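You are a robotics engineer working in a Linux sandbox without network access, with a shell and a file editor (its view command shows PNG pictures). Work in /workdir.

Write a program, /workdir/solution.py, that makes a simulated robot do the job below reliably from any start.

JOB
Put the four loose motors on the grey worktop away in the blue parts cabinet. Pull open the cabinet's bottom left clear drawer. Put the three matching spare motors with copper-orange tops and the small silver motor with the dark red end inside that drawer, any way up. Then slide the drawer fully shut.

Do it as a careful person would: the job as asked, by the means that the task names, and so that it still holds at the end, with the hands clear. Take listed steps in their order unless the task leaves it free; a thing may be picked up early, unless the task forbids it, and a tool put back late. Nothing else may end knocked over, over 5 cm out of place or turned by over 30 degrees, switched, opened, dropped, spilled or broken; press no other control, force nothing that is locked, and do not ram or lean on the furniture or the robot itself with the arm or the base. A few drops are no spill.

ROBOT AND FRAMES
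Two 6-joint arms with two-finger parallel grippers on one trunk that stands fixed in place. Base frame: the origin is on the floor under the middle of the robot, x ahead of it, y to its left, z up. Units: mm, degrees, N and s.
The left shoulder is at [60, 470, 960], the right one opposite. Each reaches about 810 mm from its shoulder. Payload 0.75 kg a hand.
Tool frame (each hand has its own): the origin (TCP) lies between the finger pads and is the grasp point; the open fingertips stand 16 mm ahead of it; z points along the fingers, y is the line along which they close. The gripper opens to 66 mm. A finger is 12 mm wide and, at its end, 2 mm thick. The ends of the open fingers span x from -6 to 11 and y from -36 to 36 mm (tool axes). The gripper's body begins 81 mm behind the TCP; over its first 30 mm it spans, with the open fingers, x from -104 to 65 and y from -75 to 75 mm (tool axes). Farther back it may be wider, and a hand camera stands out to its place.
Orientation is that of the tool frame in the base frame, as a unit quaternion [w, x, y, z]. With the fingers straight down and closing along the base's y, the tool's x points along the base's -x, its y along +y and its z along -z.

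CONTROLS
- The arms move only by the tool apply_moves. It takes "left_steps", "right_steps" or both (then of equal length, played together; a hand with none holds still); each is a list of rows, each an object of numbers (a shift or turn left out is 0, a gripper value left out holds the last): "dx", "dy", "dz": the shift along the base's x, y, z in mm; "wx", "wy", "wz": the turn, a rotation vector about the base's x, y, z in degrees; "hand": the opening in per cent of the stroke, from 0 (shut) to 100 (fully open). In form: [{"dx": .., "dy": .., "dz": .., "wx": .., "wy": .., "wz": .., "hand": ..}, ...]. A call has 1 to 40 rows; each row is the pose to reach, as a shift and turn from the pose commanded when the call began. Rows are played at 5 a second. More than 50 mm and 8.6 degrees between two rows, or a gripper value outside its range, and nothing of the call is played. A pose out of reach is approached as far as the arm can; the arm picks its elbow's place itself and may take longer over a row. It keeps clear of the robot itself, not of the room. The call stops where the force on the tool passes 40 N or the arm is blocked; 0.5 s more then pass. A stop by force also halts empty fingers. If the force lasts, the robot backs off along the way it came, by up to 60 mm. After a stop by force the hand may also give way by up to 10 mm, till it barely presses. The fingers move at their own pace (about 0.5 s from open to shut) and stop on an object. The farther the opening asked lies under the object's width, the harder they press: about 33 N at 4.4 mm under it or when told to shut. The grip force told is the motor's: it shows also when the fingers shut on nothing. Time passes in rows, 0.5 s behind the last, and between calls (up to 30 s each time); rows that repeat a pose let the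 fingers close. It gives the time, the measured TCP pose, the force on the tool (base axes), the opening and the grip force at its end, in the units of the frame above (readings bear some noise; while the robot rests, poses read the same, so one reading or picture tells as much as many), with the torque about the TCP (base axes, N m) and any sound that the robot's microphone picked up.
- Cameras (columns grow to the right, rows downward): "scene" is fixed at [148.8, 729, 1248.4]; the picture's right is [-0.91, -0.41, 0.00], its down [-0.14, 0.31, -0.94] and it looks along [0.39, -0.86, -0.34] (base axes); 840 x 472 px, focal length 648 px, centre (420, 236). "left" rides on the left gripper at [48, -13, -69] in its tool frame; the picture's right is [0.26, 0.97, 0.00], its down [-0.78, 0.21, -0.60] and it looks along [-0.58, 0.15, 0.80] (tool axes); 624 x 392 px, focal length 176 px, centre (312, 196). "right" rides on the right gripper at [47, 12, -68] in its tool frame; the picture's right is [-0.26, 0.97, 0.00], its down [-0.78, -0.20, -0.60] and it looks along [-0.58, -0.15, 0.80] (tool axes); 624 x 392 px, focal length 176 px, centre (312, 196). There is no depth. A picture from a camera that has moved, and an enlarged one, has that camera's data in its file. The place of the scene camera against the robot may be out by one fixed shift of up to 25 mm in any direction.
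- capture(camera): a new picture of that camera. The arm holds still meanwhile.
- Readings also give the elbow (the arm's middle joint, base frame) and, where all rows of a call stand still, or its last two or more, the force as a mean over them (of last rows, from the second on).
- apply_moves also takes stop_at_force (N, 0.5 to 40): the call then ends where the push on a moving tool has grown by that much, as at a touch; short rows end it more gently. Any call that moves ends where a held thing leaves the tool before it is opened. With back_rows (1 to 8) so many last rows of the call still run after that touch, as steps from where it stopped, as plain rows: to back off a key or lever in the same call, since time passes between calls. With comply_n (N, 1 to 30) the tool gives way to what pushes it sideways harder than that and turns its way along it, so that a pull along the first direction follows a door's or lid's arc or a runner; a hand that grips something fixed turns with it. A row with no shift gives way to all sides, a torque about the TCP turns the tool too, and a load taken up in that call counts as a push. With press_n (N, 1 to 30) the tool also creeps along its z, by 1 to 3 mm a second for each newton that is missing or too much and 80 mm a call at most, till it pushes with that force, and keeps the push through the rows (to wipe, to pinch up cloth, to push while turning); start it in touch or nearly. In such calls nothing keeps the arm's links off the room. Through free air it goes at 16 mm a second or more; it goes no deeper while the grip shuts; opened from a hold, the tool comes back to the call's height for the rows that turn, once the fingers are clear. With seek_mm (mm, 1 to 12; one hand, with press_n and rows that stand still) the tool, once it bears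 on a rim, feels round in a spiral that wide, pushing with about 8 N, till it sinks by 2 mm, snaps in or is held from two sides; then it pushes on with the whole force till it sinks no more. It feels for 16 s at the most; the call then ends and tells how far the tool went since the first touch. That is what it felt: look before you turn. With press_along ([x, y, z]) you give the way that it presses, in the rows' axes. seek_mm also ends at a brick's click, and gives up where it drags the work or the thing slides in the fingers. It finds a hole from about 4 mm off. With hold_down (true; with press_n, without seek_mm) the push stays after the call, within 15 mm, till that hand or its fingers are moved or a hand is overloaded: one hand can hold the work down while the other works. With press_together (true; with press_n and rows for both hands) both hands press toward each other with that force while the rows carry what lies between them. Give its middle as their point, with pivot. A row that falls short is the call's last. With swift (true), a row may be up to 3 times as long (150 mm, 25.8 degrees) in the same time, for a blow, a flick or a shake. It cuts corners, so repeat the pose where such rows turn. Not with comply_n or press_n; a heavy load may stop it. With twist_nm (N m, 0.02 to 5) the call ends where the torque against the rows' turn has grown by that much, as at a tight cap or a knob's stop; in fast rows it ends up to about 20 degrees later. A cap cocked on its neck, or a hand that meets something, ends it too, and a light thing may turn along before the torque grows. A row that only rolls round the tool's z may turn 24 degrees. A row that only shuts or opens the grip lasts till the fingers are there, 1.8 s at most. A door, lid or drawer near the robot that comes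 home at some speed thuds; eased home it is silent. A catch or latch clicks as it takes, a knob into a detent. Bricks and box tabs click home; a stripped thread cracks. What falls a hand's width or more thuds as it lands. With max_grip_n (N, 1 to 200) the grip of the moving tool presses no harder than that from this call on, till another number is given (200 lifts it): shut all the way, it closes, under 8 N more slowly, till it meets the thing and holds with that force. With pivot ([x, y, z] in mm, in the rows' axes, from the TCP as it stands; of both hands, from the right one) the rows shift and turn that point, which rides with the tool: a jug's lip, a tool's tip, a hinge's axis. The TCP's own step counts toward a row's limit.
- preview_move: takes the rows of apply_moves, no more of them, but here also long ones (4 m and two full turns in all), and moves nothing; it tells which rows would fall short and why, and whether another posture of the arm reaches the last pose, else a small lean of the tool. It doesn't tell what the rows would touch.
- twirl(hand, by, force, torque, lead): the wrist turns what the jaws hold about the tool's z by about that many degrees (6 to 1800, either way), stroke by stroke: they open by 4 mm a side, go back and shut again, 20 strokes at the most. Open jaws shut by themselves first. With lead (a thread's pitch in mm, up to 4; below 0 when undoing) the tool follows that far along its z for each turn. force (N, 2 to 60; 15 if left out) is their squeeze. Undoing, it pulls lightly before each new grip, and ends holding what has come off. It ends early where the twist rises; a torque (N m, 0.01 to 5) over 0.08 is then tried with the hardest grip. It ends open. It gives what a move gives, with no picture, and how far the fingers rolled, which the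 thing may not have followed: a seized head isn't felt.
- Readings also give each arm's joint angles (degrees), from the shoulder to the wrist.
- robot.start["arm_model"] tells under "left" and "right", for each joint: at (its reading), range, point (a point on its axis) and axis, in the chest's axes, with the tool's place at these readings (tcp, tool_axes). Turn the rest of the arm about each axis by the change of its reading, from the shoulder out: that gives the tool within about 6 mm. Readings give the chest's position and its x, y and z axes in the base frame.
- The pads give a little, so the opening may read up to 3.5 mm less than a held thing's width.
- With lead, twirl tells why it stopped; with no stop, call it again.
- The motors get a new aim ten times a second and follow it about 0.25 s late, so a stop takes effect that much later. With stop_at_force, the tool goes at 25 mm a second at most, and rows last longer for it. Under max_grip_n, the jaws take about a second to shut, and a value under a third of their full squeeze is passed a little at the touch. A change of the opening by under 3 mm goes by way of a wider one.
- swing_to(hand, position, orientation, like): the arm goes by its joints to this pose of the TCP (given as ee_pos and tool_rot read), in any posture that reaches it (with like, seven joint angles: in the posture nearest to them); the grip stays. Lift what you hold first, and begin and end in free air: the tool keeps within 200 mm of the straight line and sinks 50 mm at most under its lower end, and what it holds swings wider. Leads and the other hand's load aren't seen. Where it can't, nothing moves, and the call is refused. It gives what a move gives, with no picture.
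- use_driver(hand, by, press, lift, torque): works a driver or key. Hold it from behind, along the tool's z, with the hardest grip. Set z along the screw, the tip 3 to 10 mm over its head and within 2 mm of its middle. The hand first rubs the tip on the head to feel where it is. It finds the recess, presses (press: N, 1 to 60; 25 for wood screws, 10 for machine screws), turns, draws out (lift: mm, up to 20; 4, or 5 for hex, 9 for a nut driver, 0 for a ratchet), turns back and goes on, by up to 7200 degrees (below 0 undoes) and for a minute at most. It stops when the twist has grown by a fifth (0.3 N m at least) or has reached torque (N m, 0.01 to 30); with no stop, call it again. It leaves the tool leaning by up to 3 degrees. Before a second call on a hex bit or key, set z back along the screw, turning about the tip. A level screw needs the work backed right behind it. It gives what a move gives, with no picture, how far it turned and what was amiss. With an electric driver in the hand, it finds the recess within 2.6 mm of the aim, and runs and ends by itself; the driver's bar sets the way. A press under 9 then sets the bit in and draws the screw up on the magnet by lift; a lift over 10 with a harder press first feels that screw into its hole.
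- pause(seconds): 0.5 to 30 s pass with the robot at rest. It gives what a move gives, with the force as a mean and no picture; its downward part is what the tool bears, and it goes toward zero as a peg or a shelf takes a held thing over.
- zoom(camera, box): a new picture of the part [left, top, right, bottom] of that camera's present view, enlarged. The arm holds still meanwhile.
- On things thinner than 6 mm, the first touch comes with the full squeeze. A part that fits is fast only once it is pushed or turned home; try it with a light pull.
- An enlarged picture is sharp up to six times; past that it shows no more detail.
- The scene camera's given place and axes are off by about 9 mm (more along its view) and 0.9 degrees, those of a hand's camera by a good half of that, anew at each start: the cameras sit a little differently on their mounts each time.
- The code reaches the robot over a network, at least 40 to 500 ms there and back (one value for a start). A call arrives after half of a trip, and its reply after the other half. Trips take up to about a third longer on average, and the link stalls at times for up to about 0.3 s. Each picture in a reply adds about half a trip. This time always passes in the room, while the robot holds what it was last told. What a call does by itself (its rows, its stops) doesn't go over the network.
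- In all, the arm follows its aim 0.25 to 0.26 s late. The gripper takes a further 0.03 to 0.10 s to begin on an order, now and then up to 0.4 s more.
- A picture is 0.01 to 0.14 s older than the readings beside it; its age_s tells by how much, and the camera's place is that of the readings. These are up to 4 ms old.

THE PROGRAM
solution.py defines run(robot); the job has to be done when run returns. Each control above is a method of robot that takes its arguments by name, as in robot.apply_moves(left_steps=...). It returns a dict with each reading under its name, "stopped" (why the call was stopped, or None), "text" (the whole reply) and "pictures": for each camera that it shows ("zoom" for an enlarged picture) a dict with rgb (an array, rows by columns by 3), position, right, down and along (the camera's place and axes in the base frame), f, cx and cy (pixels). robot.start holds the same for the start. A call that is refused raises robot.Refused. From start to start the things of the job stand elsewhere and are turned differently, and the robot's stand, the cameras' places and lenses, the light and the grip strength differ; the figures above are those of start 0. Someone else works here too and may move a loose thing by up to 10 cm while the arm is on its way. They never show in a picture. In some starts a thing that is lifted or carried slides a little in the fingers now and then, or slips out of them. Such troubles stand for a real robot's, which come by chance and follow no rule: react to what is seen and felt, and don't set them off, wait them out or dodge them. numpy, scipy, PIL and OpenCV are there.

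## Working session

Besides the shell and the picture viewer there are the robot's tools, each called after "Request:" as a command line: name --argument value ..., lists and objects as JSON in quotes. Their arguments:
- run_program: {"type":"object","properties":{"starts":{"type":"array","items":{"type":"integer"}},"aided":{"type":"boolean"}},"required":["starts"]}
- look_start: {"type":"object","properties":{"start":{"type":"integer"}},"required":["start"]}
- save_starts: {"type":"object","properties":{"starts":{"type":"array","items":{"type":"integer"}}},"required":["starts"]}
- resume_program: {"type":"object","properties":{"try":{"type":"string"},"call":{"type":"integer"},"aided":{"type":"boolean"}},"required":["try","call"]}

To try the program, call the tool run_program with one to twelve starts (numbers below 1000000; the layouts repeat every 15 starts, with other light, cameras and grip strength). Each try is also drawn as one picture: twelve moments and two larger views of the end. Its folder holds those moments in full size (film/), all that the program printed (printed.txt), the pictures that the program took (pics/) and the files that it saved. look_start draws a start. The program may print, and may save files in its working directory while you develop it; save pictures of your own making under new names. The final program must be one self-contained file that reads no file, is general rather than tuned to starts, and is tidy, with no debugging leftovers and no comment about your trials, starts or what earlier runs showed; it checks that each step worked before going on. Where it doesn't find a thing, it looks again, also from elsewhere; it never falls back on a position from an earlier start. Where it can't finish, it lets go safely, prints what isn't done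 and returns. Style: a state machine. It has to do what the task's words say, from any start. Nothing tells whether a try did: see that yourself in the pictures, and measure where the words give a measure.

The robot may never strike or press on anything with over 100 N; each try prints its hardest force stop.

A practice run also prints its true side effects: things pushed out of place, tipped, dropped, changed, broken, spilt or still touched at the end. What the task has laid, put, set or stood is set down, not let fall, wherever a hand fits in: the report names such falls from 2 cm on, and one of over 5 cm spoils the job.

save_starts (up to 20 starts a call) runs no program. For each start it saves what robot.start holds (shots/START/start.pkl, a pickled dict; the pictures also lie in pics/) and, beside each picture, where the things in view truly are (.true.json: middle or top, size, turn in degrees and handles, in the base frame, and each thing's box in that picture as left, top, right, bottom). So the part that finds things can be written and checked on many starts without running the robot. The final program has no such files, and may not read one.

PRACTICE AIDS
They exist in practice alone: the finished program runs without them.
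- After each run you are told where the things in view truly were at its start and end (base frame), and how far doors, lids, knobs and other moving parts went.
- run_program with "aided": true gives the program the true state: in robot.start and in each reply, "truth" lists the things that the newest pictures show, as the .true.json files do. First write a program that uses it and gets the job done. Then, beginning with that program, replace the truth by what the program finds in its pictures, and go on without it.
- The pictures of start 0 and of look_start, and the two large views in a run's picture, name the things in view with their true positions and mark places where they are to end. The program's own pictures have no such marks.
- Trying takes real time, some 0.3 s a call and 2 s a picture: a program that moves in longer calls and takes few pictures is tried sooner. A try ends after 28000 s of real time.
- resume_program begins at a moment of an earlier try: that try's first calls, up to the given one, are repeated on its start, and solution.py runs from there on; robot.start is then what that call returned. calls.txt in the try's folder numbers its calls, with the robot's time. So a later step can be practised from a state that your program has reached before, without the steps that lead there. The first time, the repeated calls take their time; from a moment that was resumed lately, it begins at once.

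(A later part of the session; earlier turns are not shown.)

Request:
run_program --starts '[113,114,115,116,117,118,119]'

```text
start 113: the program ran to its end; ended at 371 s after 192 calls; force stops 0; side effects: none; picture: runs/019_start113/film.png
truly, at the start (base frame, mm): bottom left parts cabinet drawer middle [765.0, 256.0, 820.0], slid to 0.0 (shut 0.0, open 125.0); spare motor middle [474.0, 276.0, 799.0], turned -105.0 degrees; spare motor middle [397.0, -33.0, 799.0], turned -4.0 degrees; spare motor middle [492.0, 129.0, 799.0], turned 171.0 degrees; small brushed motor middle [478.0, 56.0, 792.0], turned 4.0 degrees; pen pot middle [470.0, -70.0, 829.0], turned -90.0 degrees; pencil middle [553.0, 40.0, 784.0], turned -78.0 degrees
truly, at the end (base frame, mm): bottom left parts cabinet drawer middle [765.0, 256.0, 820.0], slid to -0.0 (shut 0.0, open 125.0); spare motor middle [795.0, 256.0, 812.0], turned -106.0 degrees; spare motor middle [768.0, 255.0, 812.0], turned 102.0 degrees; spare motor middle [822.0, 254.0, 812.0], turned 164.0 degrees; small brushed motor middle [732.0, 255.0, 803.0], turned 90.0 degrees; pencil middle [553.0, 40.0, 784.0], turned -78.0 degrees; top left parts cabinet drawer middle [765.0, 256.0, 1015.0], slid to 0.0 (shut 0.0, open 125.0); top second parts cabinet drawer middle [765.0, 159.0, 1015.0], slid to 0.0 (shut 0.0, open 125.0); middle left parts cabinet drawer middle [765.0, 256.0, 917.0], slid to 0.0 (shut 0.0, open 125.0); middle second parts cabinet drawer middle [765.0, 159.0, 917.0], slid to 0.0 (shut 0.0, open 125.0); pen pot middle [470.0, -70.0, 829.0], turned -90.0 degrees; top third parts cabinet drawer middle [765.0, 62.0, 1015.0], slid to 0.0 (shut 0.0, open 125.0); kitchen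 scale tare button middle [318.0, 464.0, 769.0], slid to -0.0 (shut 0.0, open 2.0); middle third parts cabinet drawer middle [765.0, 62.0, 917.0], slid to 0.0 (shut 0.0, open 125.0); small servo middle [747.0, 157.0, 806.0], turned -80.0 degrees; bottom second parts cabinet drawer middle [765.0, 159.0, 820.0], slid to 0.0 (shut 0.0, open 125.0)
truly, parts that move: bottom left parts cabinet drawer slides from 0 (shut) to 125 (open) mm: 0 at the start, 0 to 124.8 on the way, -0 at the end; top second parts cabinet drawer slides from 0 (shut) to 125 (open) mm: 0 at the start, 0 to 0 on the way, 0 at the end; top third parts cabinet drawer slides from 0 (shut) to 125 (open) mm: 0 at the start, 0 to 0 on the way, 0 at the end; kitchen scale tare button slides from 0 (shut) to 2 (open) mm: -0 at the start, -0 to -0 on the way, -0 at the end; top left parts cabinet drawer slides from 0 (shut) to 125 (open) mm: 0 at the start, 0 to 0 on the way, 0 at the end; middle second parts cabinet drawer slides from 0 (shut) to 125 (open) mm: 0 at the start, 0 to 0 on the way, 0 at the end; middle left parts cabinet drawer slides from 0 (shut) to 125 (open) mm: 0 at the start, 0 to 0 on the way, 0 at the end; middle third parts cabinet drawer slides from 0 (shut) to 125 (open) mm: 0 at the start, 0 to 0 on the way, 0 at the end
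Done: four motors in the drawer, the drawer shut.

start 114: the program ran to its end; ended at 406 s after 225 calls; force stops 0; side effects: none; picture: runs/019_start114/film.png
truly, at the start (base frame, mm): bottom left parts cabinet drawer middle [715.0, 206.0, 820.0], slid to 0.0 (shut 0.0, open 125.0); spare motor middle [364.0, 254.0, 799.0], turned -25.0 degrees; spare motor middle [405.0, 106.0, 799.0], turned 22.0 degrees; spare motor middle [492.0, 199.0, 799.0], turned 177.0 degrees; small brushed motor middle [607.0, 84.0, 792.0], turned 40.0 degrees; pen pot middle [420.0, -120.0, 829.0], turned -90.0 degrees; kitchen scale middle [350.0, 475.0, 759.0], turned -86.0 degrees; kitchen scale tare button middle [268.0, 414.0, 769.0], slid to -0.0 (shut 0.0, open 2.0); steel parts dish middle [545.0, 500.0, 767.0], turned -90.0 degrees; top left parts cabinet drawer middle [715.0, 206.0, 1015.0], slid to 0.0 (shut 0.0, open 125.0); test button middle [413.0, 593.0, 771.0], slid to -0.0 (shut 0.0, open 3.0); cell tester middle [400.0, 620.0, 765.0], turned -99.0 degrees; aa battery middle [494.0, 600.0, 757.0], turned -70.0 degrees; middle left parts cabinet drawer middle [715.0, 206.0, 917.0], slid to 0.0 (shut 0.0, open 125.0); pencil middle [550.0, 100.0, 784.0], turned -78.0 degrees; desk lamp middle [701.0, 470.0, 978.0], turned -115.0 degrees
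truly, at the end (base frame, mm): bottom left parts cabinet drawer middle [715.0, 206.0, 820.0], slid to -0.0 (shut 0.0, open 125.0); spare motor middle [714.0, 206.0, 812.0], turned -21.0 degrees; bottom left parts cabinet drawer inside top [717.0, 206.0, 792.0], turned -90.0 degrees; spare motor middle [768.0, 204.0, 812.0], turned 41.0 degrees; spare motor middle [741.0, 205.0, 812.0], turned 161.0 degrees; small brushed motor middle [674.0, 206.0, 803.0], turned 89.0 degrees; pencil middle [550.0, 100.0, 784.0], turned -78.0 degrees; top left parts cabinet drawer middle [715.0, 206.0, 1015.0], slid to 0.0 (shut 0.0, open 125.0); top second parts cabinet drawer middle [715.0, 109.0, 1015.0], slid to 0.0 (shut 0.0, open 125.0); middle left parts cabinet drawer middle [715.0, 206.0, 917.0], slid to 0.0 (shut 0.0, open 125.0); middle second parts cabinet drawer middle [715.0, 109.0, 917.0], slid to 0.0 (shut 0.0, open 125.0); pen pot middle [420.0, -120.0, 829.0], turned -90.0 degrees; top third parts cabinet drawer middle [715.0, 12.0, 1015.0], slid to 0.0 (shut 0.0, open 125.0); middle third parts cabinet drawer middle [715.0, 12.0, 917.0], slid to 0.0 (shut 0.0, open 125.0); small servo middle [697.0, 107.0, 806.0], turned -80.0 degrees; bottom second parts cabinet drawer middle [715.0, 109.0, 820.0], slid to -0.0 (shut 0.0, open 125.0)
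truly, parts that move: bottom left parts cabinet drawer slides from 0 (shut) to 125 (open) mm: 0 at the start, 0 to 124.8 on the way, -0 at the end; kitchen scale tare button slides from 0 (shut) to 2 (open) mm: -0 at the start, -0 to -0 on the way, -0 at the end; top left parts cabinet drawer slides from 0 (shut) to 125 (open) mm: 0 at the start, 0 to 0 on the way, 0 at the end; test button slides from 0 (shut) to 3 (open) mm: -0 at the start, -0 to -0 on the way, -0 at the end; middle left parts cabinet drawer slides from 0 (shut) to 125 (open) mm: 0 at the start, 0 to 0 on the way, 0 at the end; top second parts cabinet drawer slides from 0 (shut) to 125 (open) mm: 0 at the start, 0 to 0 on the way, 0 at the end; middle second parts cabinet drawer slides from 0 (shut) to 125 (open) mm: 0 at the start, 0 to 0 on the way, 0 at the end; top third parts cabinet drawer slides from 0 (shut) to 125 (open) mm: 0 at the start, 0 to 0 on the way, 0 at the end
Done: four motors in the drawer, the drawer shut.

start 115: the program ran to its end; ended at 346 s after 192 calls; force stops 0; side effects: none; picture: runs/019_start115/film.png
truly, at the start (base frame, mm): bottom left parts cabinet drawer middle [715.0, 206.0, 820.0], slid to 0.0 (shut 0.0, open 125.0); spare motor middle [394.0, 239.0, 799.0], turned -47.0 degrees; spare motor middle [388.0, 119.0, 799.0], turned -60.0 degrees; spare motor middle [467.0, 154.0, 799.0], turned -65.0 degrees; small brushed motor middle [504.0, 97.0, 792.0], turned -90.0 degrees; pen pot middle [420.0, -120.0, 829.0], turned -90.0 degrees; kitchen scale tare button middle [268.0, 414.0, 769.0], slid to -0.0 (shut 0.0, open 2.0); kitchen scale middle [350.0, 475.0, 759.0], turned -86.0 degrees; pencil middle [550.0,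 72.0, 784.0], turned -78.0 degrees; test button middle [413.0, 593.0, 771.0], slid to -0.0 (shut 0.0, open 3.0); top left parts cabinet drawer middle [715.0, 206.0, 1015.0], slid to 0.0 (shut 0.0, open 125.0); steel parts dish middle [545.0, 500.0, 767.0], turned -90.0 degrees; cell tester middle [400.0, 620.0, 765.0], turned -99.0 degrees; top third parts cabinet drawer middle [715.0, 12.0, 1015.0], slid to 0.0 (shut 0.0, open 125.0); top right parts cabinet drawer middle [715.0, -85.0, 1015.0], slid to 0.0 (shut 0.0, open 125.0); aa battery middle [494.0, 600.0, 757.0], turned -70.0 degrees
truly, at the end (base frame, mm): bottom left parts cabinet drawer middle [715.0, 206.0, 820.0], slid to -0.0 (shut 0.0, open 125.0); spare motor middle [678.0, 205.0, 812.0], turned -41.0 degrees; spare motor middle [716.0, 205.0, 812.0], turned -40.0 degrees; spare motor middle [770.0, 207.0, 812.0], turned -40.0 degrees; small brushed motor middle [743.0, 210.0, 803.0], turned -85.0 degrees; pencil middle [550.0, 72.0, 784.0], turned -78.0 degrees; top left parts cabinet drawer middle [715.0, 206.0, 1015.0], slid to 0.0 (shut 0.0, open 125.0); top second parts cabinet drawer middle [715.0, 109.0, 1015.0], slid to 0.0 (shut 0.0, open 125.0); middle left parts cabinet drawer middle [715.0, 206.0, 917.0], slid to 0.0 (shut 0.0, open 125.0); middle second parts cabinet drawer middle [715.0, 109.0, 917.0], slid to 0.0 (shut 0.0, open 125.0); pen pot middle [420.0, -120.0, 829.0], turned -90.0 degrees; top third parts cabinet drawer middle [715.0, 12.0, 1015.0], slid to 0.0 (shut 0.0, open 125.0); middle third parts cabinet drawer middle [715.0, 12.0, 917.0], slid to 0.0 (shut 0.0, open 125.0); small servo middle [697.0, 107.0, 806.0], turned -80.0 degrees; bottom second parts cabinet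 drawer middle [715.0, 109.0, 820.0], slid to 0.0 (shut 0.0, open 125.0); top drawer middle [511.0, 60.0, 668.0], slid to 0.0 (shut 0.0, open 365.0)
truly, parts that move: bottom left parts cabinet drawer slides from 0 (shut) to 125 (open) mm: 0 at the start, 0 to 124.8 on the way, -0 at the end; kitchen scale tare button slides from 0 (shut) to 2 (open) mm: -0 at the start, -0 to -0 on the way, -0 at the end; test button slides from 0 (shut) to 3 (open) mm: -0 at the start, -0 to -0 on the way, -0 at the end; top left parts cabinet drawer slides from 0 (shut) to 125 (open) mm: 0 at the start, 0 to 0 on the way, 0 at the end; top third parts cabinet drawer slides from 0 (shut) to 125 (open) mm: 0 at the start, 0 to 0 on the way, 0 at the end; top right parts cabinet drawer slides from 0 (shut) to 125 (open) mm: 0 at the start, 0 to 0 on the way, 0 at the end; middle left parts cabinet drawer slides from 0 (shut) to 125 (open) mm: 0 at the start, 0 to 0 on the way, 0 at the end; top second parts cabinet drawer slides from 0 (shut) to 125 (open) mm: 0 at the start, 0 to 0 on the way, 0 at the end
Done: four motors in the drawer, the drawer shut.

start 116: the program ran to its end; ended at 319 s after 208 calls; force stops 0; side effects: none; picture: runs/019_start116/film.png
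truly, at the start (base frame, mm): bottom left parts cabinet drawer middle [715.0, 205.0, 820.0], slid to 0.0 (shut 0.0, open 125.0); spare motor middle [335.0, 215.0, 799.0], turned -47.0 degrees; spare motor middle [407.0, 87.0, 799.0], turned 122.0 degrees; spare motor middle [482.0, 157.0, 799.0], turned 174.0 degrees; small brushed motor middle [504.0, 113.0, 792.0], turned -90.0 degrees; pen pot middle [420.0, -120.0, 829.0], turned -90.0 degrees; kitchen scale tare button middle [268.0, 414.0, 769.0], slid to -0.0 (shut 0.0, open 2.0); pencil middle [550.0, 88.0, 784.0], turned -78.0 degrees; kitchen scale middle [350.0, 475.0, 759.0], turned -86.0 degrees; top third parts cabinet drawer middle [715.0, 11.0, 1015.0], slid to 0.0 (shut 0.0, open 125.0); top right parts cabinet drawer middle [715.0, -86.0, 1015.0], slid to 0.0 (shut 0.0, open 125.0); top left parts cabinet drawer middle [715.0, 205.0, 1015.0], slid to 0.0 (shut 0.0, open 125.0); top second parts cabinet drawer middle [715.0, 108.0, 1015.0], slid to 0.0 (shut 0.0, open 125.0); middle third parts cabinet drawer middle [715.0, 11.0, 917.0], slid to 0.0 (shut 0.0, open 125.0); middle right parts cabinet drawer middle [715.0, -86.0, 917.0], slid to 0.0 (shut 0.0, open 125.0)
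truly, at the end (base frame, mm): bottom left parts cabinet drawer middle [715.0, 205.0, 820.0], slid to -0.0 (shut 0.0, open 125.0); spare motor middle [743.0, 205.0, 812.0], turned -37.0 degrees; spare motor middle [769.0, 209.0, 812.0], turned 143.0 degrees; spare motor middle [715.0, 205.0, 812.0], turned 172.0 degrees; small brushed motor middle [674.0, 208.0, 803.0], turned -92.0 degrees; pencil middle [550.0, 88.0, 784.0], turned -78.0 degrees; top left parts cabinet drawer middle [715.0, 205.0, 1015.0], slid to 0.0 (shut 0.0, open 125.0); top second parts cabinet drawer middle [715.0, 108.0, 1015.0], slid to 0.0 (shut 0.0, open 125.0); middle left parts cabinet drawer middle [715.0, 205.0, 917.0], slid to 0.0 (shut 0.0, open 125.0); middle second parts cabinet drawer middle [715.0, 108.0, 917.0], slid to 0.0 (shut 0.0, open 125.0); pen pot middle [420.0, -120.0, 829.0], turned -90.0 degrees; top third parts cabinet drawer middle [715.0, 11.0, 1015.0], slid to 0.0 (shut 0.0, open 125.0); middle third parts cabinet drawer middle [715.0, 11.0, 917.0], slid to 0.0 (shut 0.0, open 125.0); small servo middle [697.0, 106.0, 806.0], turned -80.0 degrees; bottom second parts cabinet drawer middle [715.0, 108.0, 820.0], slid to 0.0 (shut 0.0, open 125.0); top drawer middle [511.0, 60.0, 668.0], slid to 0.0 (shut 0.0, open 365.0)
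truly, parts that move: bottom left parts cabinet drawer slides from 0 (shut) to 125 (open) mm: 0 at the start, 0 to 124.8 on the way, -0 at the end; kitchen scale tare button slides from 0 (shut) to 2 (open) mm: -0 at the start, -0 to -0 on the way, -0 at the end; top third parts cabinet drawer slides from 0 (shut) to 125 (open) mm: 0 at the start, 0 to 0 on the way, 0 at the end; top right parts cabinet drawer slides from 0 (shut) to 125 (open) mm: 0 at the start, 0 to 0 on the way, 0 at the end; top left parts cabinet drawer slides from 0 (shut) to 125 (open) mm: 0 at the start, 0 to 0 on the way, 0 at the end; top second parts cabinet drawer slides from 0 (shut) to 125 (open) mm: 0 at the start, 0 to 0 on the way, 0 at the end; middle third parts cabinet drawer slides from 0 (shut) to 125 (open) mm: 0 at the start, 0 to 0 on the way, 0 at the end; middle right parts cabinet drawer slides from 0 (shut) to 125 (open) mm: 0 at the start, 0 to 0 on the way, 0 at the end
Done: four motors in the drawer, the drawer shut.

start 117: the program ran to its end; ended at 478 s after 266 calls; force stops 0; side effects: none; picture: runs/019_start117/film.png
truly, at the start (base frame, mm): bottom left parts cabinet drawer middle [715.0, 205.0, 820.0], slid to 0.0 (shut 0.0, open 125.0); spare motor middle [387.0, 60.0, 799.0], turned -80.0 degrees; spare motor middle [423.0, 10.0, 799.0], turned -100.0 degrees; spare motor middle [484.0, 127.0, 799.0], turned 130.0 degrees; small brushed motor middle [504.0, 57.0, 792.0], turned -90.0 degrees; pen pot middle [420.0, -120.0, 829.0], turned -90.0 degrees; kitchen scale tare button middle [268.0, 414.0, 769.0], slid to -0.0 (shut 0.0, open 2.0); kitchen scale middle [350.0, 475.0, 759.0], turned -86.0 degrees; top left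 parts cabinet drawer middle [715.0, 205.0, 1015.0], slid to 0.0 (shut 0.0, open 125.0); pencil middle [550.0, 32.0, 784.0], turned -78.0 degrees; middle left parts cabinet drawer middle [715.0, 205.0, 917.0], slid to 0.0 (shut 0.0, open 125.0); steel parts dish middle [545.0, 500.0, 767.0], turned -90.0 degrees; top second parts cabinet drawer middle [715.0, 108.0, 1015.0], slid to 0.0 (shut 0.0, open 125.0); test button middle [413.0, 593.0, 771.0], slid to -0.0 (shut 0.0, open 3.0); top right parts cabinet drawer middle [715.0, -86.0, 1015.0], slid to 0.0 (shut 0.0, open 125.0); middle second parts cabinet drawer middle [715.0, 108.0, 917.0], slid to 0.0 (shut 0.0, open 125.0)
truly, at the end (base frame, mm): bottom left parts cabinet drawer middle [715.0, 205.0, 820.0], slid to -0.0 (shut 0.0, open 125.0); spare motor middle [679.0, 205.0, 811.0], turned -111.0 degrees; spare motor middle [737.0, 206.0, 812.0], turned -75.0 degrees; spare motor middle [764.0, 205.0, 812.0], turned 135.0 degrees; small brushed motor middle [710.0, 205.0, 803.0], turned -90.0 degrees; pencil middle [550.0, 32.0, 784.0], turned -78.0 degrees; top left parts cabinet drawer middle [715.0, 205.0, 1015.0], slid to 0.0 (shut 0.0, open 125.0); top second parts cabinet drawer middle [715.0, 108.0, 1015.0], slid to 0.0 (shut 0.0, open 125.0); middle left parts cabinet drawer middle [715.0, 205.0, 917.0], slid to 0.0 (shut 0.0, open 125.0); middle second parts cabinet drawer middle [715.0, 108.0, 917.0], slid to 0.0 (shut 0.0, open 125.0); pen pot middle [420.0, -120.0, 829.0], turned -90.0 degrees; top third parts cabinet drawer middle [715.0, 11.0, 1015.0], slid to 0.0 (shut 0.0, open 125.0); kitchen scale tare button middle [268.0, 414.0, 769.0], slid to -0.0 (shut 0.0, open 2.0); middle third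 parts cabinet drawer middle [715.0, 11.0, 917.0], slid to 0.0 (shut 0.0, open 125.0); small servo middle [697.0, 106.0, 806.0], turned -80.0 degrees; bottom second parts cabinet drawer middle [715.0, 108.0, 820.0], slid to 0.0 (shut 0.0, open 125.0)
truly, parts that move: bottom left parts cabinet drawer slides from 0 (shut) to 125 (open) mm: 0 at the start, 0 to 124.8 on the way, -0 at the end; kitchen scale tare button slides from 0 (shut) to 2 (open) mm: -0 at the start, -0 to -0 on the way, -0 at the end; top left parts cabinet drawer slides from 0 (shut) to 125 (open) mm: 0 at the start, 0 to 0 on the way, 0 at the end; middle left parts cabinet drawer slides from 0 (shut) to 125 (open) mm: 0 at the start, 0 to 0 on the way, 0 at the end; top second parts cabinet drawer slides from 0 (shut) to 125 (open) mm: 0 at the start, 0 to 0 on the way, 0 at the end; test button slides from 0 (shut) to 3 (open) mm: -0 at the start, -0 to -0 on the way, -0 at the end; top right parts cabinet drawer slides from 0 (shut) to 125 (open) mm: 0 at the start, 0 to 0 on the way, 0 at the end; middle second parts cabinet drawer slides from 0 (shut) to 125 (open) mm: 0 at the start, 0 to 0 on the way, 0 at the end
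Trouble in pick_up: the motor slipped out of the fingers
Trouble in pick_up: the motor slipped out of the fingers
Done: four motors in the drawer, the drawer shut.

start 118: the program ran to its end; ended at 305 s after 194 calls; force stops 0; side effects: none; picture: runs/019_start118/film.png
truly, at the start (base frame, mm): bottom left parts cabinet drawer middle [715.0, 205.0, 820.0], slid to 0.0 (shut 0.0, open 125.0); spare motor middle [411.0, 242.0, 799.0], turned -49.0 degrees; bottom left parts cabinet drawer inside top [717.0, 205.0, 792.0], turned -90.0 degrees; spare motor middle [369.0, 82.0, 799.0], turned -124.0 degrees; spare motor middle [429.0, 123.0, 799.0], turned -135.0 degrees; small brushed motor middle [504.0, 68.0, 792.0], turned -90.0 degrees; pen pot middle [420.0, -120.0, 829.0], turned -90.0 degrees; pencil middle [550.0, 43.0, 784.0], turned -78.0 degrees; kitchen scale tare button middle [268.0, 414.0, 769.0], slid to -0.0 (shut 0.0, open 2.0); top third parts cabinet drawer middle [715.0, 11.0, 1015.0], slid to 0.0 (shut 0.0, open 125.0); top right parts cabinet drawer middle [715.0, -86.0, 1015.0], slid to 0.0 (shut 0.0, open 125.0)
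truly, at the end (base frame, mm): bottom left parts cabinet drawer middle [715.0, 205.0, 820.0], slid to -0.0 (shut 0.0, open 125.0); spare motor middle [678.0, 205.0, 812.0], turned -43.0 degrees; bottom left parts cabinet drawer inside top [717.0, 205.0, 792.0], turned -90.0 degrees; spare motor middle [737.0, 204.0, 812.0], turned -99.0 degrees; spare motor middle [764.0, 207.0, 812.0], turned -124.0 degrees; small brushed motor middle [710.0, 209.0, 803.0], turned -89.0 degrees; pencil middle [550.0, 43.0, 784.0], turned -78.0 degrees; top left parts cabinet drawer middle [715.0, 205.0, 1015.0], slid to 0.0 (shut 0.0, open 125.0); top second parts cabinet drawer middle [715.0, 108.0, 1015.0], slid to 0.0 (shut 0.0, open 125.0); middle left parts cabinet drawer middle [715.0, 205.0, 917.0], slid to 0.0 (shut 0.0, open 125.0); middle second parts cabinet drawer middle [715.0, 108.0, 917.0], slid to 0.0 (shut 0.0, open 125.0); pen pot middle [420.0, -120.0, 829.0], turned -90.0 degrees; top third parts cabinet drawer middle [715.0, 11.0, 1015.0], slid to 0.0 (shut 0.0, open 125.0); middle third parts cabinet drawer middle [715.0, 11.0, 917.0], slid to 0.0 (shut 0.0, open 125.0); small servo middle [697.0, 106.0, 806.0], turned -80.0 degrees; bottom second parts cabinet drawer middle [715.0, 108.0, 820.0], slid to 0.0 (shut 0.0, open 125.0)
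truly, parts that move: bottom left parts cabinet drawer slides from 0 (shut) to 125 (open) mm: 0 at the start, 0 to 124.8 on the way, -0 at the end; kitchen scale tare button slides from 0 (shut) to 2 (open) mm: -0 at the start, -0 to -0 on the way, -0 at the end; top third parts cabinet drawer slides from 0 (shut) to 125 (open) mm: 0 at the start, 0 to 0 on the way, 0 at the end; top right parts cabinet drawer slides from 0 (shut) to 125 (open) mm: 0 at the start, 0 to 0 on the way, 0 at the end; top second parts cabinet drawer slides from 0 (shut) to 125 (open) mm: 0 at the start, 0 to 0 on the way, 0 at the end; top left parts cabinet drawer slides from 0 (shut) to 125 (open) mm: 0 at the start, 0 to 0 on the way, 0 at the end; middle second parts cabinet drawer slides from 0 (shut) to 125 (open) mm: 0 at the start, 0 to 0 on the way, 0 at the end; middle left parts cabinet drawer slides from 0 (shut) to 125 (open) mm: 0 at the start, 0 to 0 on the way, 0 at the end
Done: four motors in the drawer, the drawer shut.

start 119: the program ran to its end; ended at 307 s after 193 calls; force stops 0; side effects: none; picture: runs/019_start119/film.png
truly, at the start (base frame, mm): bottom left parts cabinet drawer middle [715.0, 205.0, 820.0], slid to 0.0 (shut 0.0, open 125.0); spare motor middle [412.0, 205.0, 799.0], turned 149.0 degrees; spare motor middle [358.0, -5.0, 799.0], turned 83.0 degrees; spare motor middle [575.0, 67.0, 799.0], turned -167.0 degrees; small brushed motor middle [565.0, 1.0, 792.0], turned 17.0 degrees; pen pot middle [420.0, -120.0, 829.0], turned -90.0 degrees; kitchen scale tare button middle [268.0, 414.0, 769.0], slid to -0.0 (shut 0.0, open 2.0); top left parts cabinet drawer middle [715.0, 205.0, 1015.0], slid to 0.0 (shut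 0.0, open 125.0); pencil middle [496.0, -10.0, 784.0], turned -78.0 degrees; kitchen scale middle [350.0, 475.0, 759.0], turned -86.0 degrees; top second parts cabinet drawer middle [715.0, 108.0, 1015.0], slid to 0.0 (shut 0.0, open 125.0); middle left parts cabinet drawer middle [715.0, 205.0, 917.0], slid to 0.0 (shut 0.0, open 125.0); middle second parts cabinet drawer middle [715.0, 108.0, 917.0], slid to 0.0 (shut 0.0, open 125.0); top third parts cabinet drawer middle [715.0, 11.0, 1015.0], slid to 0.0 (shut 0.0, open 125.0); top right parts cabinet drawer middle [715.0, -86.0, 1015.0], slid to 0.0 (shut 0.0, open 125.0); steel parts dish middle [545.0, 500.0, 767.0], turned -90.0 degrees
truly, at the end (base frame, mm): bottom left parts cabinet drawer middle [715.0, 205.0, 820.0], slid to -0.0 (shut 0.0, open 125.0); spare motor middle [744.0, 206.0, 812.0], turned 166.0 degrees; spare motor middle [771.0, 205.0, 812.0], turned 105.0 degrees; spare motor middle [717.0, 205.0, 812.0], turned -164.0 degrees; small brushed motor middle [683.0, 206.0, 806.0], turned -79.0 degrees; pencil middle [496.0, -10.0, 784.0], turned -78.0 degrees; top left parts cabinet drawer middle [715.0, 205.0, 1015.0], slid to 0.0 (shut 0.0, open 125.0); top second parts cabinet drawer middle [715.0, 108.0, 1015.0], slid to 0.0 (shut 0.0, open 125.0); middle left parts cabinet drawer middle [715.0, 205.0, 917.0], slid to 0.0 (shut 0.0, open 125.0); middle second parts cabinet drawer middle [715.0, 108.0, 917.0], slid to 0.0 (shut 0.0, open 125.0); pen pot middle [420.0, -120.0, 829.0], turned -90.0 degrees; top third parts cabinet drawer middle [715.0, 11.0, 1015.0], slid to 0.0 (shut 0.0, open 125.0); kitchen scale tare button middle [268.0, 414.0, 769.0], slid to -0.0 (shut 0.0, open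 2.0); middle third parts cabinet drawer middle [715.0, 11.0, 917.0], slid to 0.0 (shut 0.0, open 125.0); small servo middle [697.0, 106.0, 806.0], turned -80.0 degrees; bottom second parts cabinet drawer middle [715.0, 108.0, 820.0], slid to 0.0 (shut 0.0, open 125.0)
truly, parts that move: bottom left parts cabinet drawer slides from 0 (shut) to 125 (open) mm: 0 at the start, 0 to 124.8 on the way, -0 at the end; kitchen scale tare button slides from 0 (shut) to 2 (open) mm: -0 at the start, -0 to -0 on the way, -0 at the end; top left parts cabinet drawer slides from 0 (shut) to 125 (open) mm: 0 at the start, 0 to 0 on the way, 0 at the end; top second parts cabinet drawer slides from 0 (shut) to 125 (open) mm: 0 at the start, 0 to 0 on the way, 0 at the end; middle left parts cabinet drawer slides from 0 (shut) to 125 (open) mm: 0 at the start, 0 to 0 on the way, 0 at the end; middle second parts cabinet drawer slides from 0 (shut) to 125 (open) mm: 0 at the start, 0 to 0 on the way, 0 at the end; top third parts cabinet drawer slides from 0 (shut) to 125 (open) mm: 0 at the start, 0 to 0 on the way, 0 at the end; top right parts cabinet drawer slides from 0 (shut) to 125 (open) mm: 0 at the start, 0 to 0 on the way, 0 at the end
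Done: four motors in the drawer, the drawer shut.
```

View /workdir/runs/018_start109/film.png

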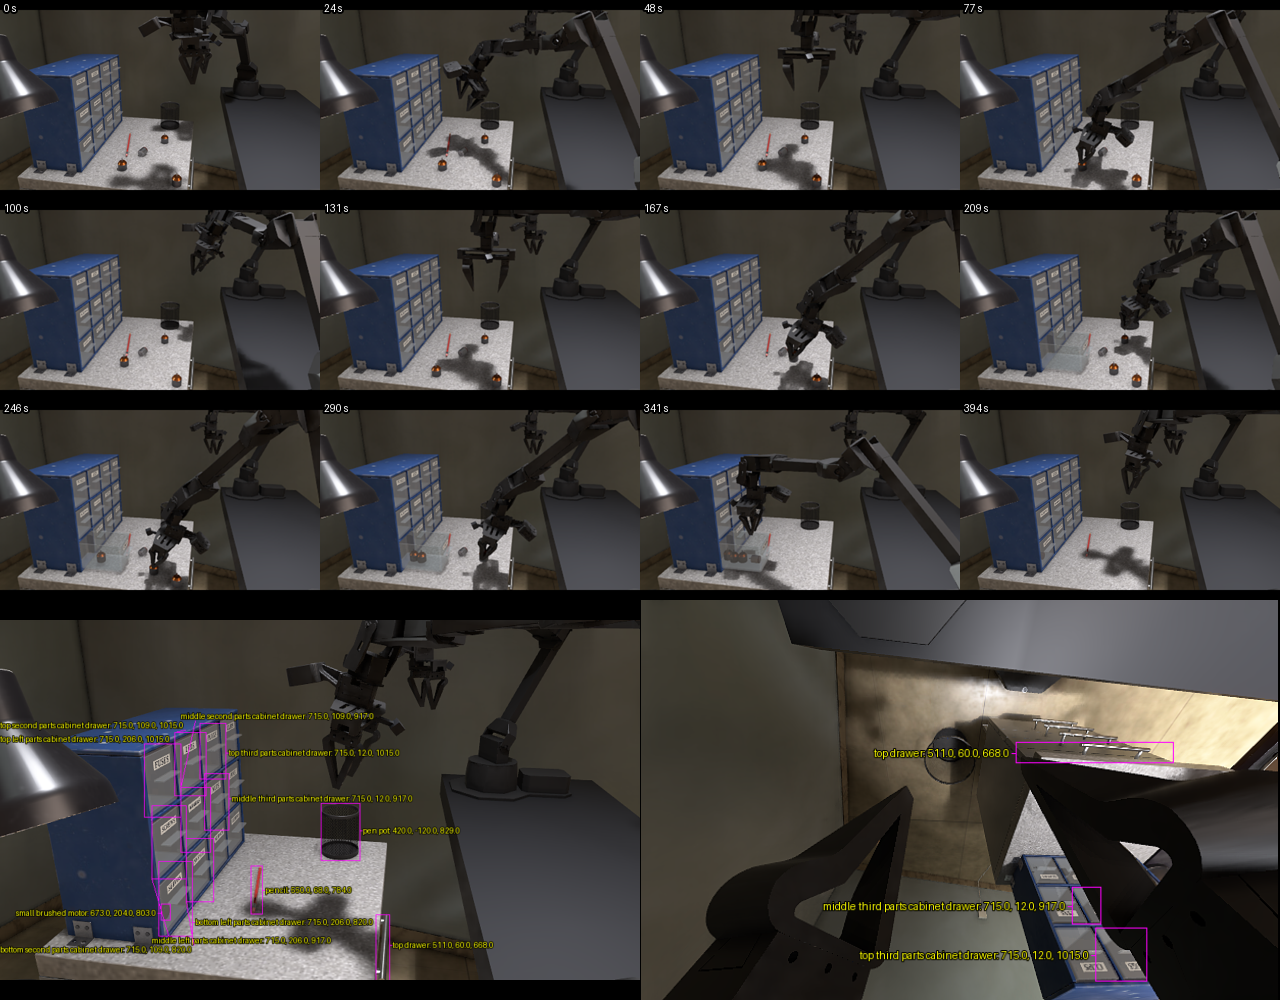

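Request:
run_program --starts '[2001,3137,4248,5359,6460,7571,8682,9793,10804,11915,12026,13147]'

```text
start 2001: the program ran to its end; ended at 277 s after 187 calls; force stops 0; side effects: none; picture: runs/020_start2001/film.png
truly, at the start (base frame, mm): bottom left parts cabinet drawer middle [715.0, 205.0, 820.0], slid to 0.0 (shut 0.0, open 125.0); spare motor middle [382.0, 250.0, 799.0], turned 33.0 degrees; spare motor middle [410.0, 71.0, 799.0], turned -103.0 degrees; spare motor middle [458.0, 118.0, 799.0], turned -87.0 degrees; small brushed motor middle [497.0, 55.0, 792.0], turned 78.0 degrees; pen pot middle [420.0, -120.0, 829.0], turned -90.0 degrees; kitchen scale tare button middle [268.0, 414.0, 769.0], slid to -0.0 (shut 0.0, open 2.0); kitchen scale middle [350.0, 475.0, 759.0], turned -86.0 degrees; pencil middle [550.0, 83.0, 784.0], turned -78.0 degrees; top left parts cabinet drawer middle [715.0, 205.0, 1015.0], slid to 0.0 (shut 0.0, open 125.0); top right parts cabinet drawer middle [715.0, -86.0, 1015.0], slid to 0.0 (shut 0.0, open 125.0); top third parts cabinet drawer middle [715.0, 11.0, 1015.0], slid to 0.0 (shut 0.0, open 125.0); steel parts dish middle [545.0, 500.0, 767.0], turned -90.0 degrees
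truly, at the end (base frame, mm): bottom left parts cabinet drawer middle [715.0, 205.0, 820.0], slid to -0.0 (shut 0.0, open 125.0); spare motor middle [683.0, 206.0, 812.0], turned 38.0 degrees; spare motor middle [743.0, 205.0, 812.0], turned -78.0 degrees; spare motor middle [770.0, 202.0, 812.0], turned -80.0 degrees; small brushed motor middle [716.0, 200.0, 803.0], turned 88.0 degrees; pencil middle [550.0, 83.0, 784.0], turned -78.0 degrees; top left parts cabinet drawer middle [715.0, 205.0, 1015.0], slid to 0.0 (shut 0.0, open 125.0); top second parts cabinet drawer middle [715.0, 108.0, 1015.0], slid to 0.0 (shut 0.0, open 125.0); middle left parts cabinet drawer middle [715.0, 205.0, 917.0], slid to 0.0 (shut 0.0, open 125.0); middle second parts cabinet drawer middle [715.0, 108.0, 917.0], slid to 0.0 (shut 0.0, open 125.0); pen pot middle [420.0, -120.0, 829.0], turned -90.0 degrees; top third parts cabinet drawer middle [715.0, 11.0, 1015.0], slid to 0.0 (shut 0.0, open 125.0); middle third parts cabinet drawer middle [715.0, 11.0, 917.0], slid to 0.0 (shut 0.0, open 125.0); small servo middle [697.0, 106.0, 806.0], turned -80.0 degrees; bottom second parts cabinet drawer middle [715.0, 108.0, 820.0], slid to 0.0 (shut 0.0, open 125.0); top drawer middle [511.0, 60.0, 668.0], slid to 0.0 (shut 0.0, open 365.0)
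truly, parts that move: bottom left parts cabinet drawer slides from 0 (shut) to 125 (open) mm: 0 at the start, 0 to 124.8 on the way, -0 at the end; kitchen scale tare button slides from 0 (shut) to 2 (open) mm: -0 at the start, -0 to -0 on the way, -0 at the end; top left parts cabinet drawer slides from 0 (shut) to 125 (open) mm: 0 at the start, 0 to 0 on the way, 0 at the end; top right parts cabinet drawer slides from 0 (shut) to 125 (open) mm: 0 at the start, 0 to 0 on the way, 0 at the end; top third parts cabinet drawer slides from 0 (shut) to 125 (open) mm: 0 at the start, 0 to 0 on the way, 0 at the end; top second parts cabinet drawer slides from 0 (shut) to 125 (open) mm: 0 at the start, 0 to 0 on the way, 0 at the end; middle second parts cabinet drawer slides from 0 (shut) to 125 (open) mm: 0 at the start, 0 to 0 on the way, 0 at the end; middle left parts cabinet drawer slides from 0 (shut) to 125 (open) mm: 0 at the start, 0 to 0 on the way, 0 at the end
Done: four motors in the drawer, the drawer shut.

start 3137: the program ran to its end; ended at 338 s after 214 calls; force stops 0; side effects: none; picture: runs/020_start3137/film.png
truly, at the start (base frame, mm): bottom left parts cabinet drawer middle [715.0, 105.0, 820.0], slid to 0.0 (shut 0.0, open 125.0); spare motor middle [396.0, 129.0, 799.0], turned -4.0 degrees; spare motor middle [408.0, 32.0, 799.0], turned 179.0 degrees; spare motor middle [485.0, 141.0, 799.0], turned 145.0 degrees; small brushed motor middle [486.0, 71.0, 792.0], turned -174.0 degrees; bench brush middle [250.0, 540.0, 764.0], turned -80.0 degrees; kitchen scale tare button middle [268.0, 314.0, 769.0], slid to -0.0 (shut 0.0, open 2.0); kitchen scale middle [350.0, 375.0, 759.0], turned -86.0 degrees; battery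 tin middle [49.0, 609.0, 774.0], turned -90.0 degrees; test button middle [413.0, 493.0, 771.0], slid to -0.0 (shut 0.0, open 3.0); cell tester middle [400.0, 520.0, 765.0], turned -99.0 degrees; battery pack middle [395.0, 620.0, 764.0], turned 13.0 degrees; aa battery middle [494.0, 500.0, 757.0], turned -70.0 degrees; pen pot middle [420.0, -220.0, 829.0], turned -90.0 degrees; battery pack middle [425.0, 680.0, 764.0], turned -4.0 degrees; aa battery middle [500.0, 566.0, 757.0], turned -18.0 degrees
truly, at the end (base frame, mm): bottom left parts cabinet drawer middle [715.0, 105.0, 820.0], slid to -0.0 (shut 0.0, open 125.0); spare motor middle [714.0, 106.0, 812.0], turned 1.0 degrees; spare motor middle [769.0, 104.0, 812.0], turned -171.0 degrees; spare motor middle [742.0, 105.0, 812.0], turned 159.0 degrees; small brushed motor middle [684.0, 104.0, 803.0], turned -89.0 degrees; pencil middle [550.0, 36.0, 784.0], turned -78.0 degrees; pen pot middle [420.0, -220.0, 829.0], turned -90.0 degrees; top left parts cabinet drawer middle [715.0, 105.0, 1015.0], slid to 0.0 (shut 0.0, open 125.0); top second parts cabinet drawer middle [715.0, 8.0, 1015.0], slid to 0.0 (shut 0.0, open 125.0); middle left parts cabinet drawer middle [715.0, 105.0, 917.0], slid to 0.0 (shut 0.0, open 125.0); middle second parts cabinet drawer middle [715.0, 8.0, 917.0], slid to 0.0 (shut 0.0, open 125.0); top third parts cabinet drawer middle [715.0, -89.0, 1015.0], slid to 0.0 (shut 0.0, open 125.0); kitchen scale tare button middle [268.0, 314.0, 769.0], slid to -0.0 (shut 0.0, open 2.0); middle third parts cabinet drawer middle [715.0, -89.0, 917.0], slid to 0.0 (shut 0.0, open 125.0); small servo middle [697.0, 6.0, 806.0], turned -80.0 degrees; bottom second parts cabinet drawer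 middle [715.0, 8.0, 820.0], slid to 0.0 (shut 0.0, open 125.0)
truly, parts that move: bottom left parts cabinet drawer slides from 0 (shut) to 125 (open) mm: 0 at the start, 0 to 124.8 on the way, -0 at the end; kitchen scale tare button slides from 0 (shut) to 2 (open) mm: -0 at the start, -0 to -0 on the way, -0 at the end; test button slides from 0 (shut) to 3 (open) mm: -0 at the start, -0 to -0 on the way, -0 at the end; top left parts cabinet drawer slides from 0 (shut) to 125 (open) mm: 0 at the start, 0 to 0 on the way, 0 at the end; top second parts cabinet drawer slides from 0 (shut) to 125 (open) mm: 0 at the start, 0 to 0 on the way, 0 at the end; middle left parts cabinet drawer slides from 0 (shut) to 125 (open) mm: 0 at the start, 0 to 0 on the way, 0 at the end; middle second parts cabinet drawer slides from 0 (shut) to 125 (open) mm: 0 at the start, 0 to 0 on the way, 0 at the end; top third parts cabinet drawer slides from 0 (shut) to 125 (open) mm: 0 at the start, 0 to 0 on the way, 0 at the end
Done: four motors in the drawer, the drawer shut.

start 4248: the program ran to its end; ended at 344 s after 208 calls; force stops 0; side effects: none; picture: runs/020_start4248/film.png
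truly, at the start (base frame, mm): bottom left parts cabinet drawer middle [715.0, 206.0, 820.0], slid to 0.0 (shut 0.0, open 125.0); spare motor middle [374.0, 180.0, 799.0], turned -51.0 degrees; spare motor middle [412.0, 19.0, 799.0], turned -128.0 degrees; spare motor middle [497.0, 141.0, 799.0], turned 9.0 degrees; small brushed motor middle [464.0, 89.0, 792.0], turned -64.0 degrees; pen pot middle [420.0, -120.0, 829.0], turned -90.0 degrees; kitchen scale tare button middle [268.0, 414.0, 769.0], slid to -0.0 (shut 0.0, open 2.0); kitchen scale middle [350.0, 475.0, 759.0], turned -86.0 degrees; pencil middle [550.0, 34.0, 784.0], turned -78.0 degrees; top left parts cabinet drawer middle [715.0, 206.0, 1015.0], slid to 0.0 (shut 0.0, open 125.0); top second parts cabinet drawer middle [715.0, 109.0, 1015.0], slid to 0.0 (shut 0.0, open 125.0); middle left parts cabinet drawer middle [715.0, 206.0, 917.0], slid to 0.0 (shut 0.0, open 125.0); top right parts cabinet drawer middle [715.0, -85.0, 1015.0], slid to 0.0 (shut 0.0, open 125.0); middle second parts cabinet drawer middle [715.0, 109.0, 917.0], slid to 0.0 (shut 0.0, open 125.0); top third parts cabinet drawer middle [715.0, 12.0, 1015.0], slid to 0.0 (shut 0.0, open 125.0); middle right parts cabinet drawer middle [715.0, -85.0, 917.0], slid to 0.0 (shut 0.0, open 125.0)
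truly, at the end (base frame, mm): bottom left parts cabinet drawer middle [715.0, 206.0, 820.0], slid to -0.0 (shut 0.0, open 125.0); spare motor middle [715.0, 206.0, 812.0], turned -24.0 degrees; bottom left parts cabinet drawer inside top [717.0, 206.0, 792.0], turned -90.0 degrees; spare motor middle [770.0, 202.0, 812.0], turned -109.0 degrees; spare motor middle [743.0, 203.0, 812.0], turned 11.0 degrees; small brushed motor middle [673.0, 209.0, 803.0], turned -90.0 degrees; pencil middle [550.0, 34.0, 784.0], turned -78.0 degrees; top left parts cabinet drawer middle [715.0, 206.0, 1015.0], slid to 0.0 (shut 0.0, open 125.0); top second parts cabinet drawer middle [715.0, 109.0, 1015.0], slid to 0.0 (shut 0.0, open 125.0); middle left parts cabinet drawer middle [715.0, 206.0, 917.0], slid to 0.0 (shut 0.0, open 125.0); middle second parts cabinet drawer middle [715.0, 109.0, 917.0], slid to 0.0 (shut 0.0, open 125.0); pen pot middle [420.0, -120.0, 829.0], turned -90.0 degrees; top third parts cabinet drawer middle [715.0, 12.0, 1015.0], slid to 0.0 (shut 0.0, open 125.0); middle third parts cabinet drawer middle [715.0, 12.0, 917.0], slid to 0.0 (shut 0.0, open 125.0); small servo middle [697.0, 107.0, 806.0], turned -80.0 degrees; bottom second parts cabinet drawer middle [715.0, 109.0, 820.0], slid to 0.0 (shut 0.0, open 125.0)
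truly, parts that move: bottom left parts cabinet drawer slides from 0 (shut) to 125 (open) mm: 0 at the start, 0 to 124.8 on the way, -0 at the end; kitchen scale tare button slides from 0 (shut) to 2 (open) mm: -0 at the start, -0 to -0 on the way, -0 at the end; top left parts cabinet drawer slides from 0 (shut) to 125 (open) mm: 0 at the start, 0 to 0 on the way, 0 at the end; top second parts cabinet drawer slides from 0 (shut) to 125 (open) mm: 0 at the start, 0 to 0 on the way, 0 at the end; middle left parts cabinet drawer slides from 0 (shut) to 125 (open) mm: 0 at the start, 0 to 0 on the way, 0 at the end; top right parts cabinet drawer slides from 0 (shut) to 125 (open) mm: 0 at the start, 0 to 0 on the way, 0 at the end; middle second parts cabinet drawer slides from 0 (shut) to 125 (open) mm: 0 at the start, 0 to 0 on the way, 0 at the end; top third parts cabinet drawer slides from 0 (shut) to 125 (open) mm: 0 at the start, 0 to 0 on the way, 0 at the end
Done: four motors in the drawer, the drawer shut.

start 5359: the program ran to its end; ended at 331 s after 225 calls; force stops 0; side effects: none; picture: runs/020_start5359/film.png
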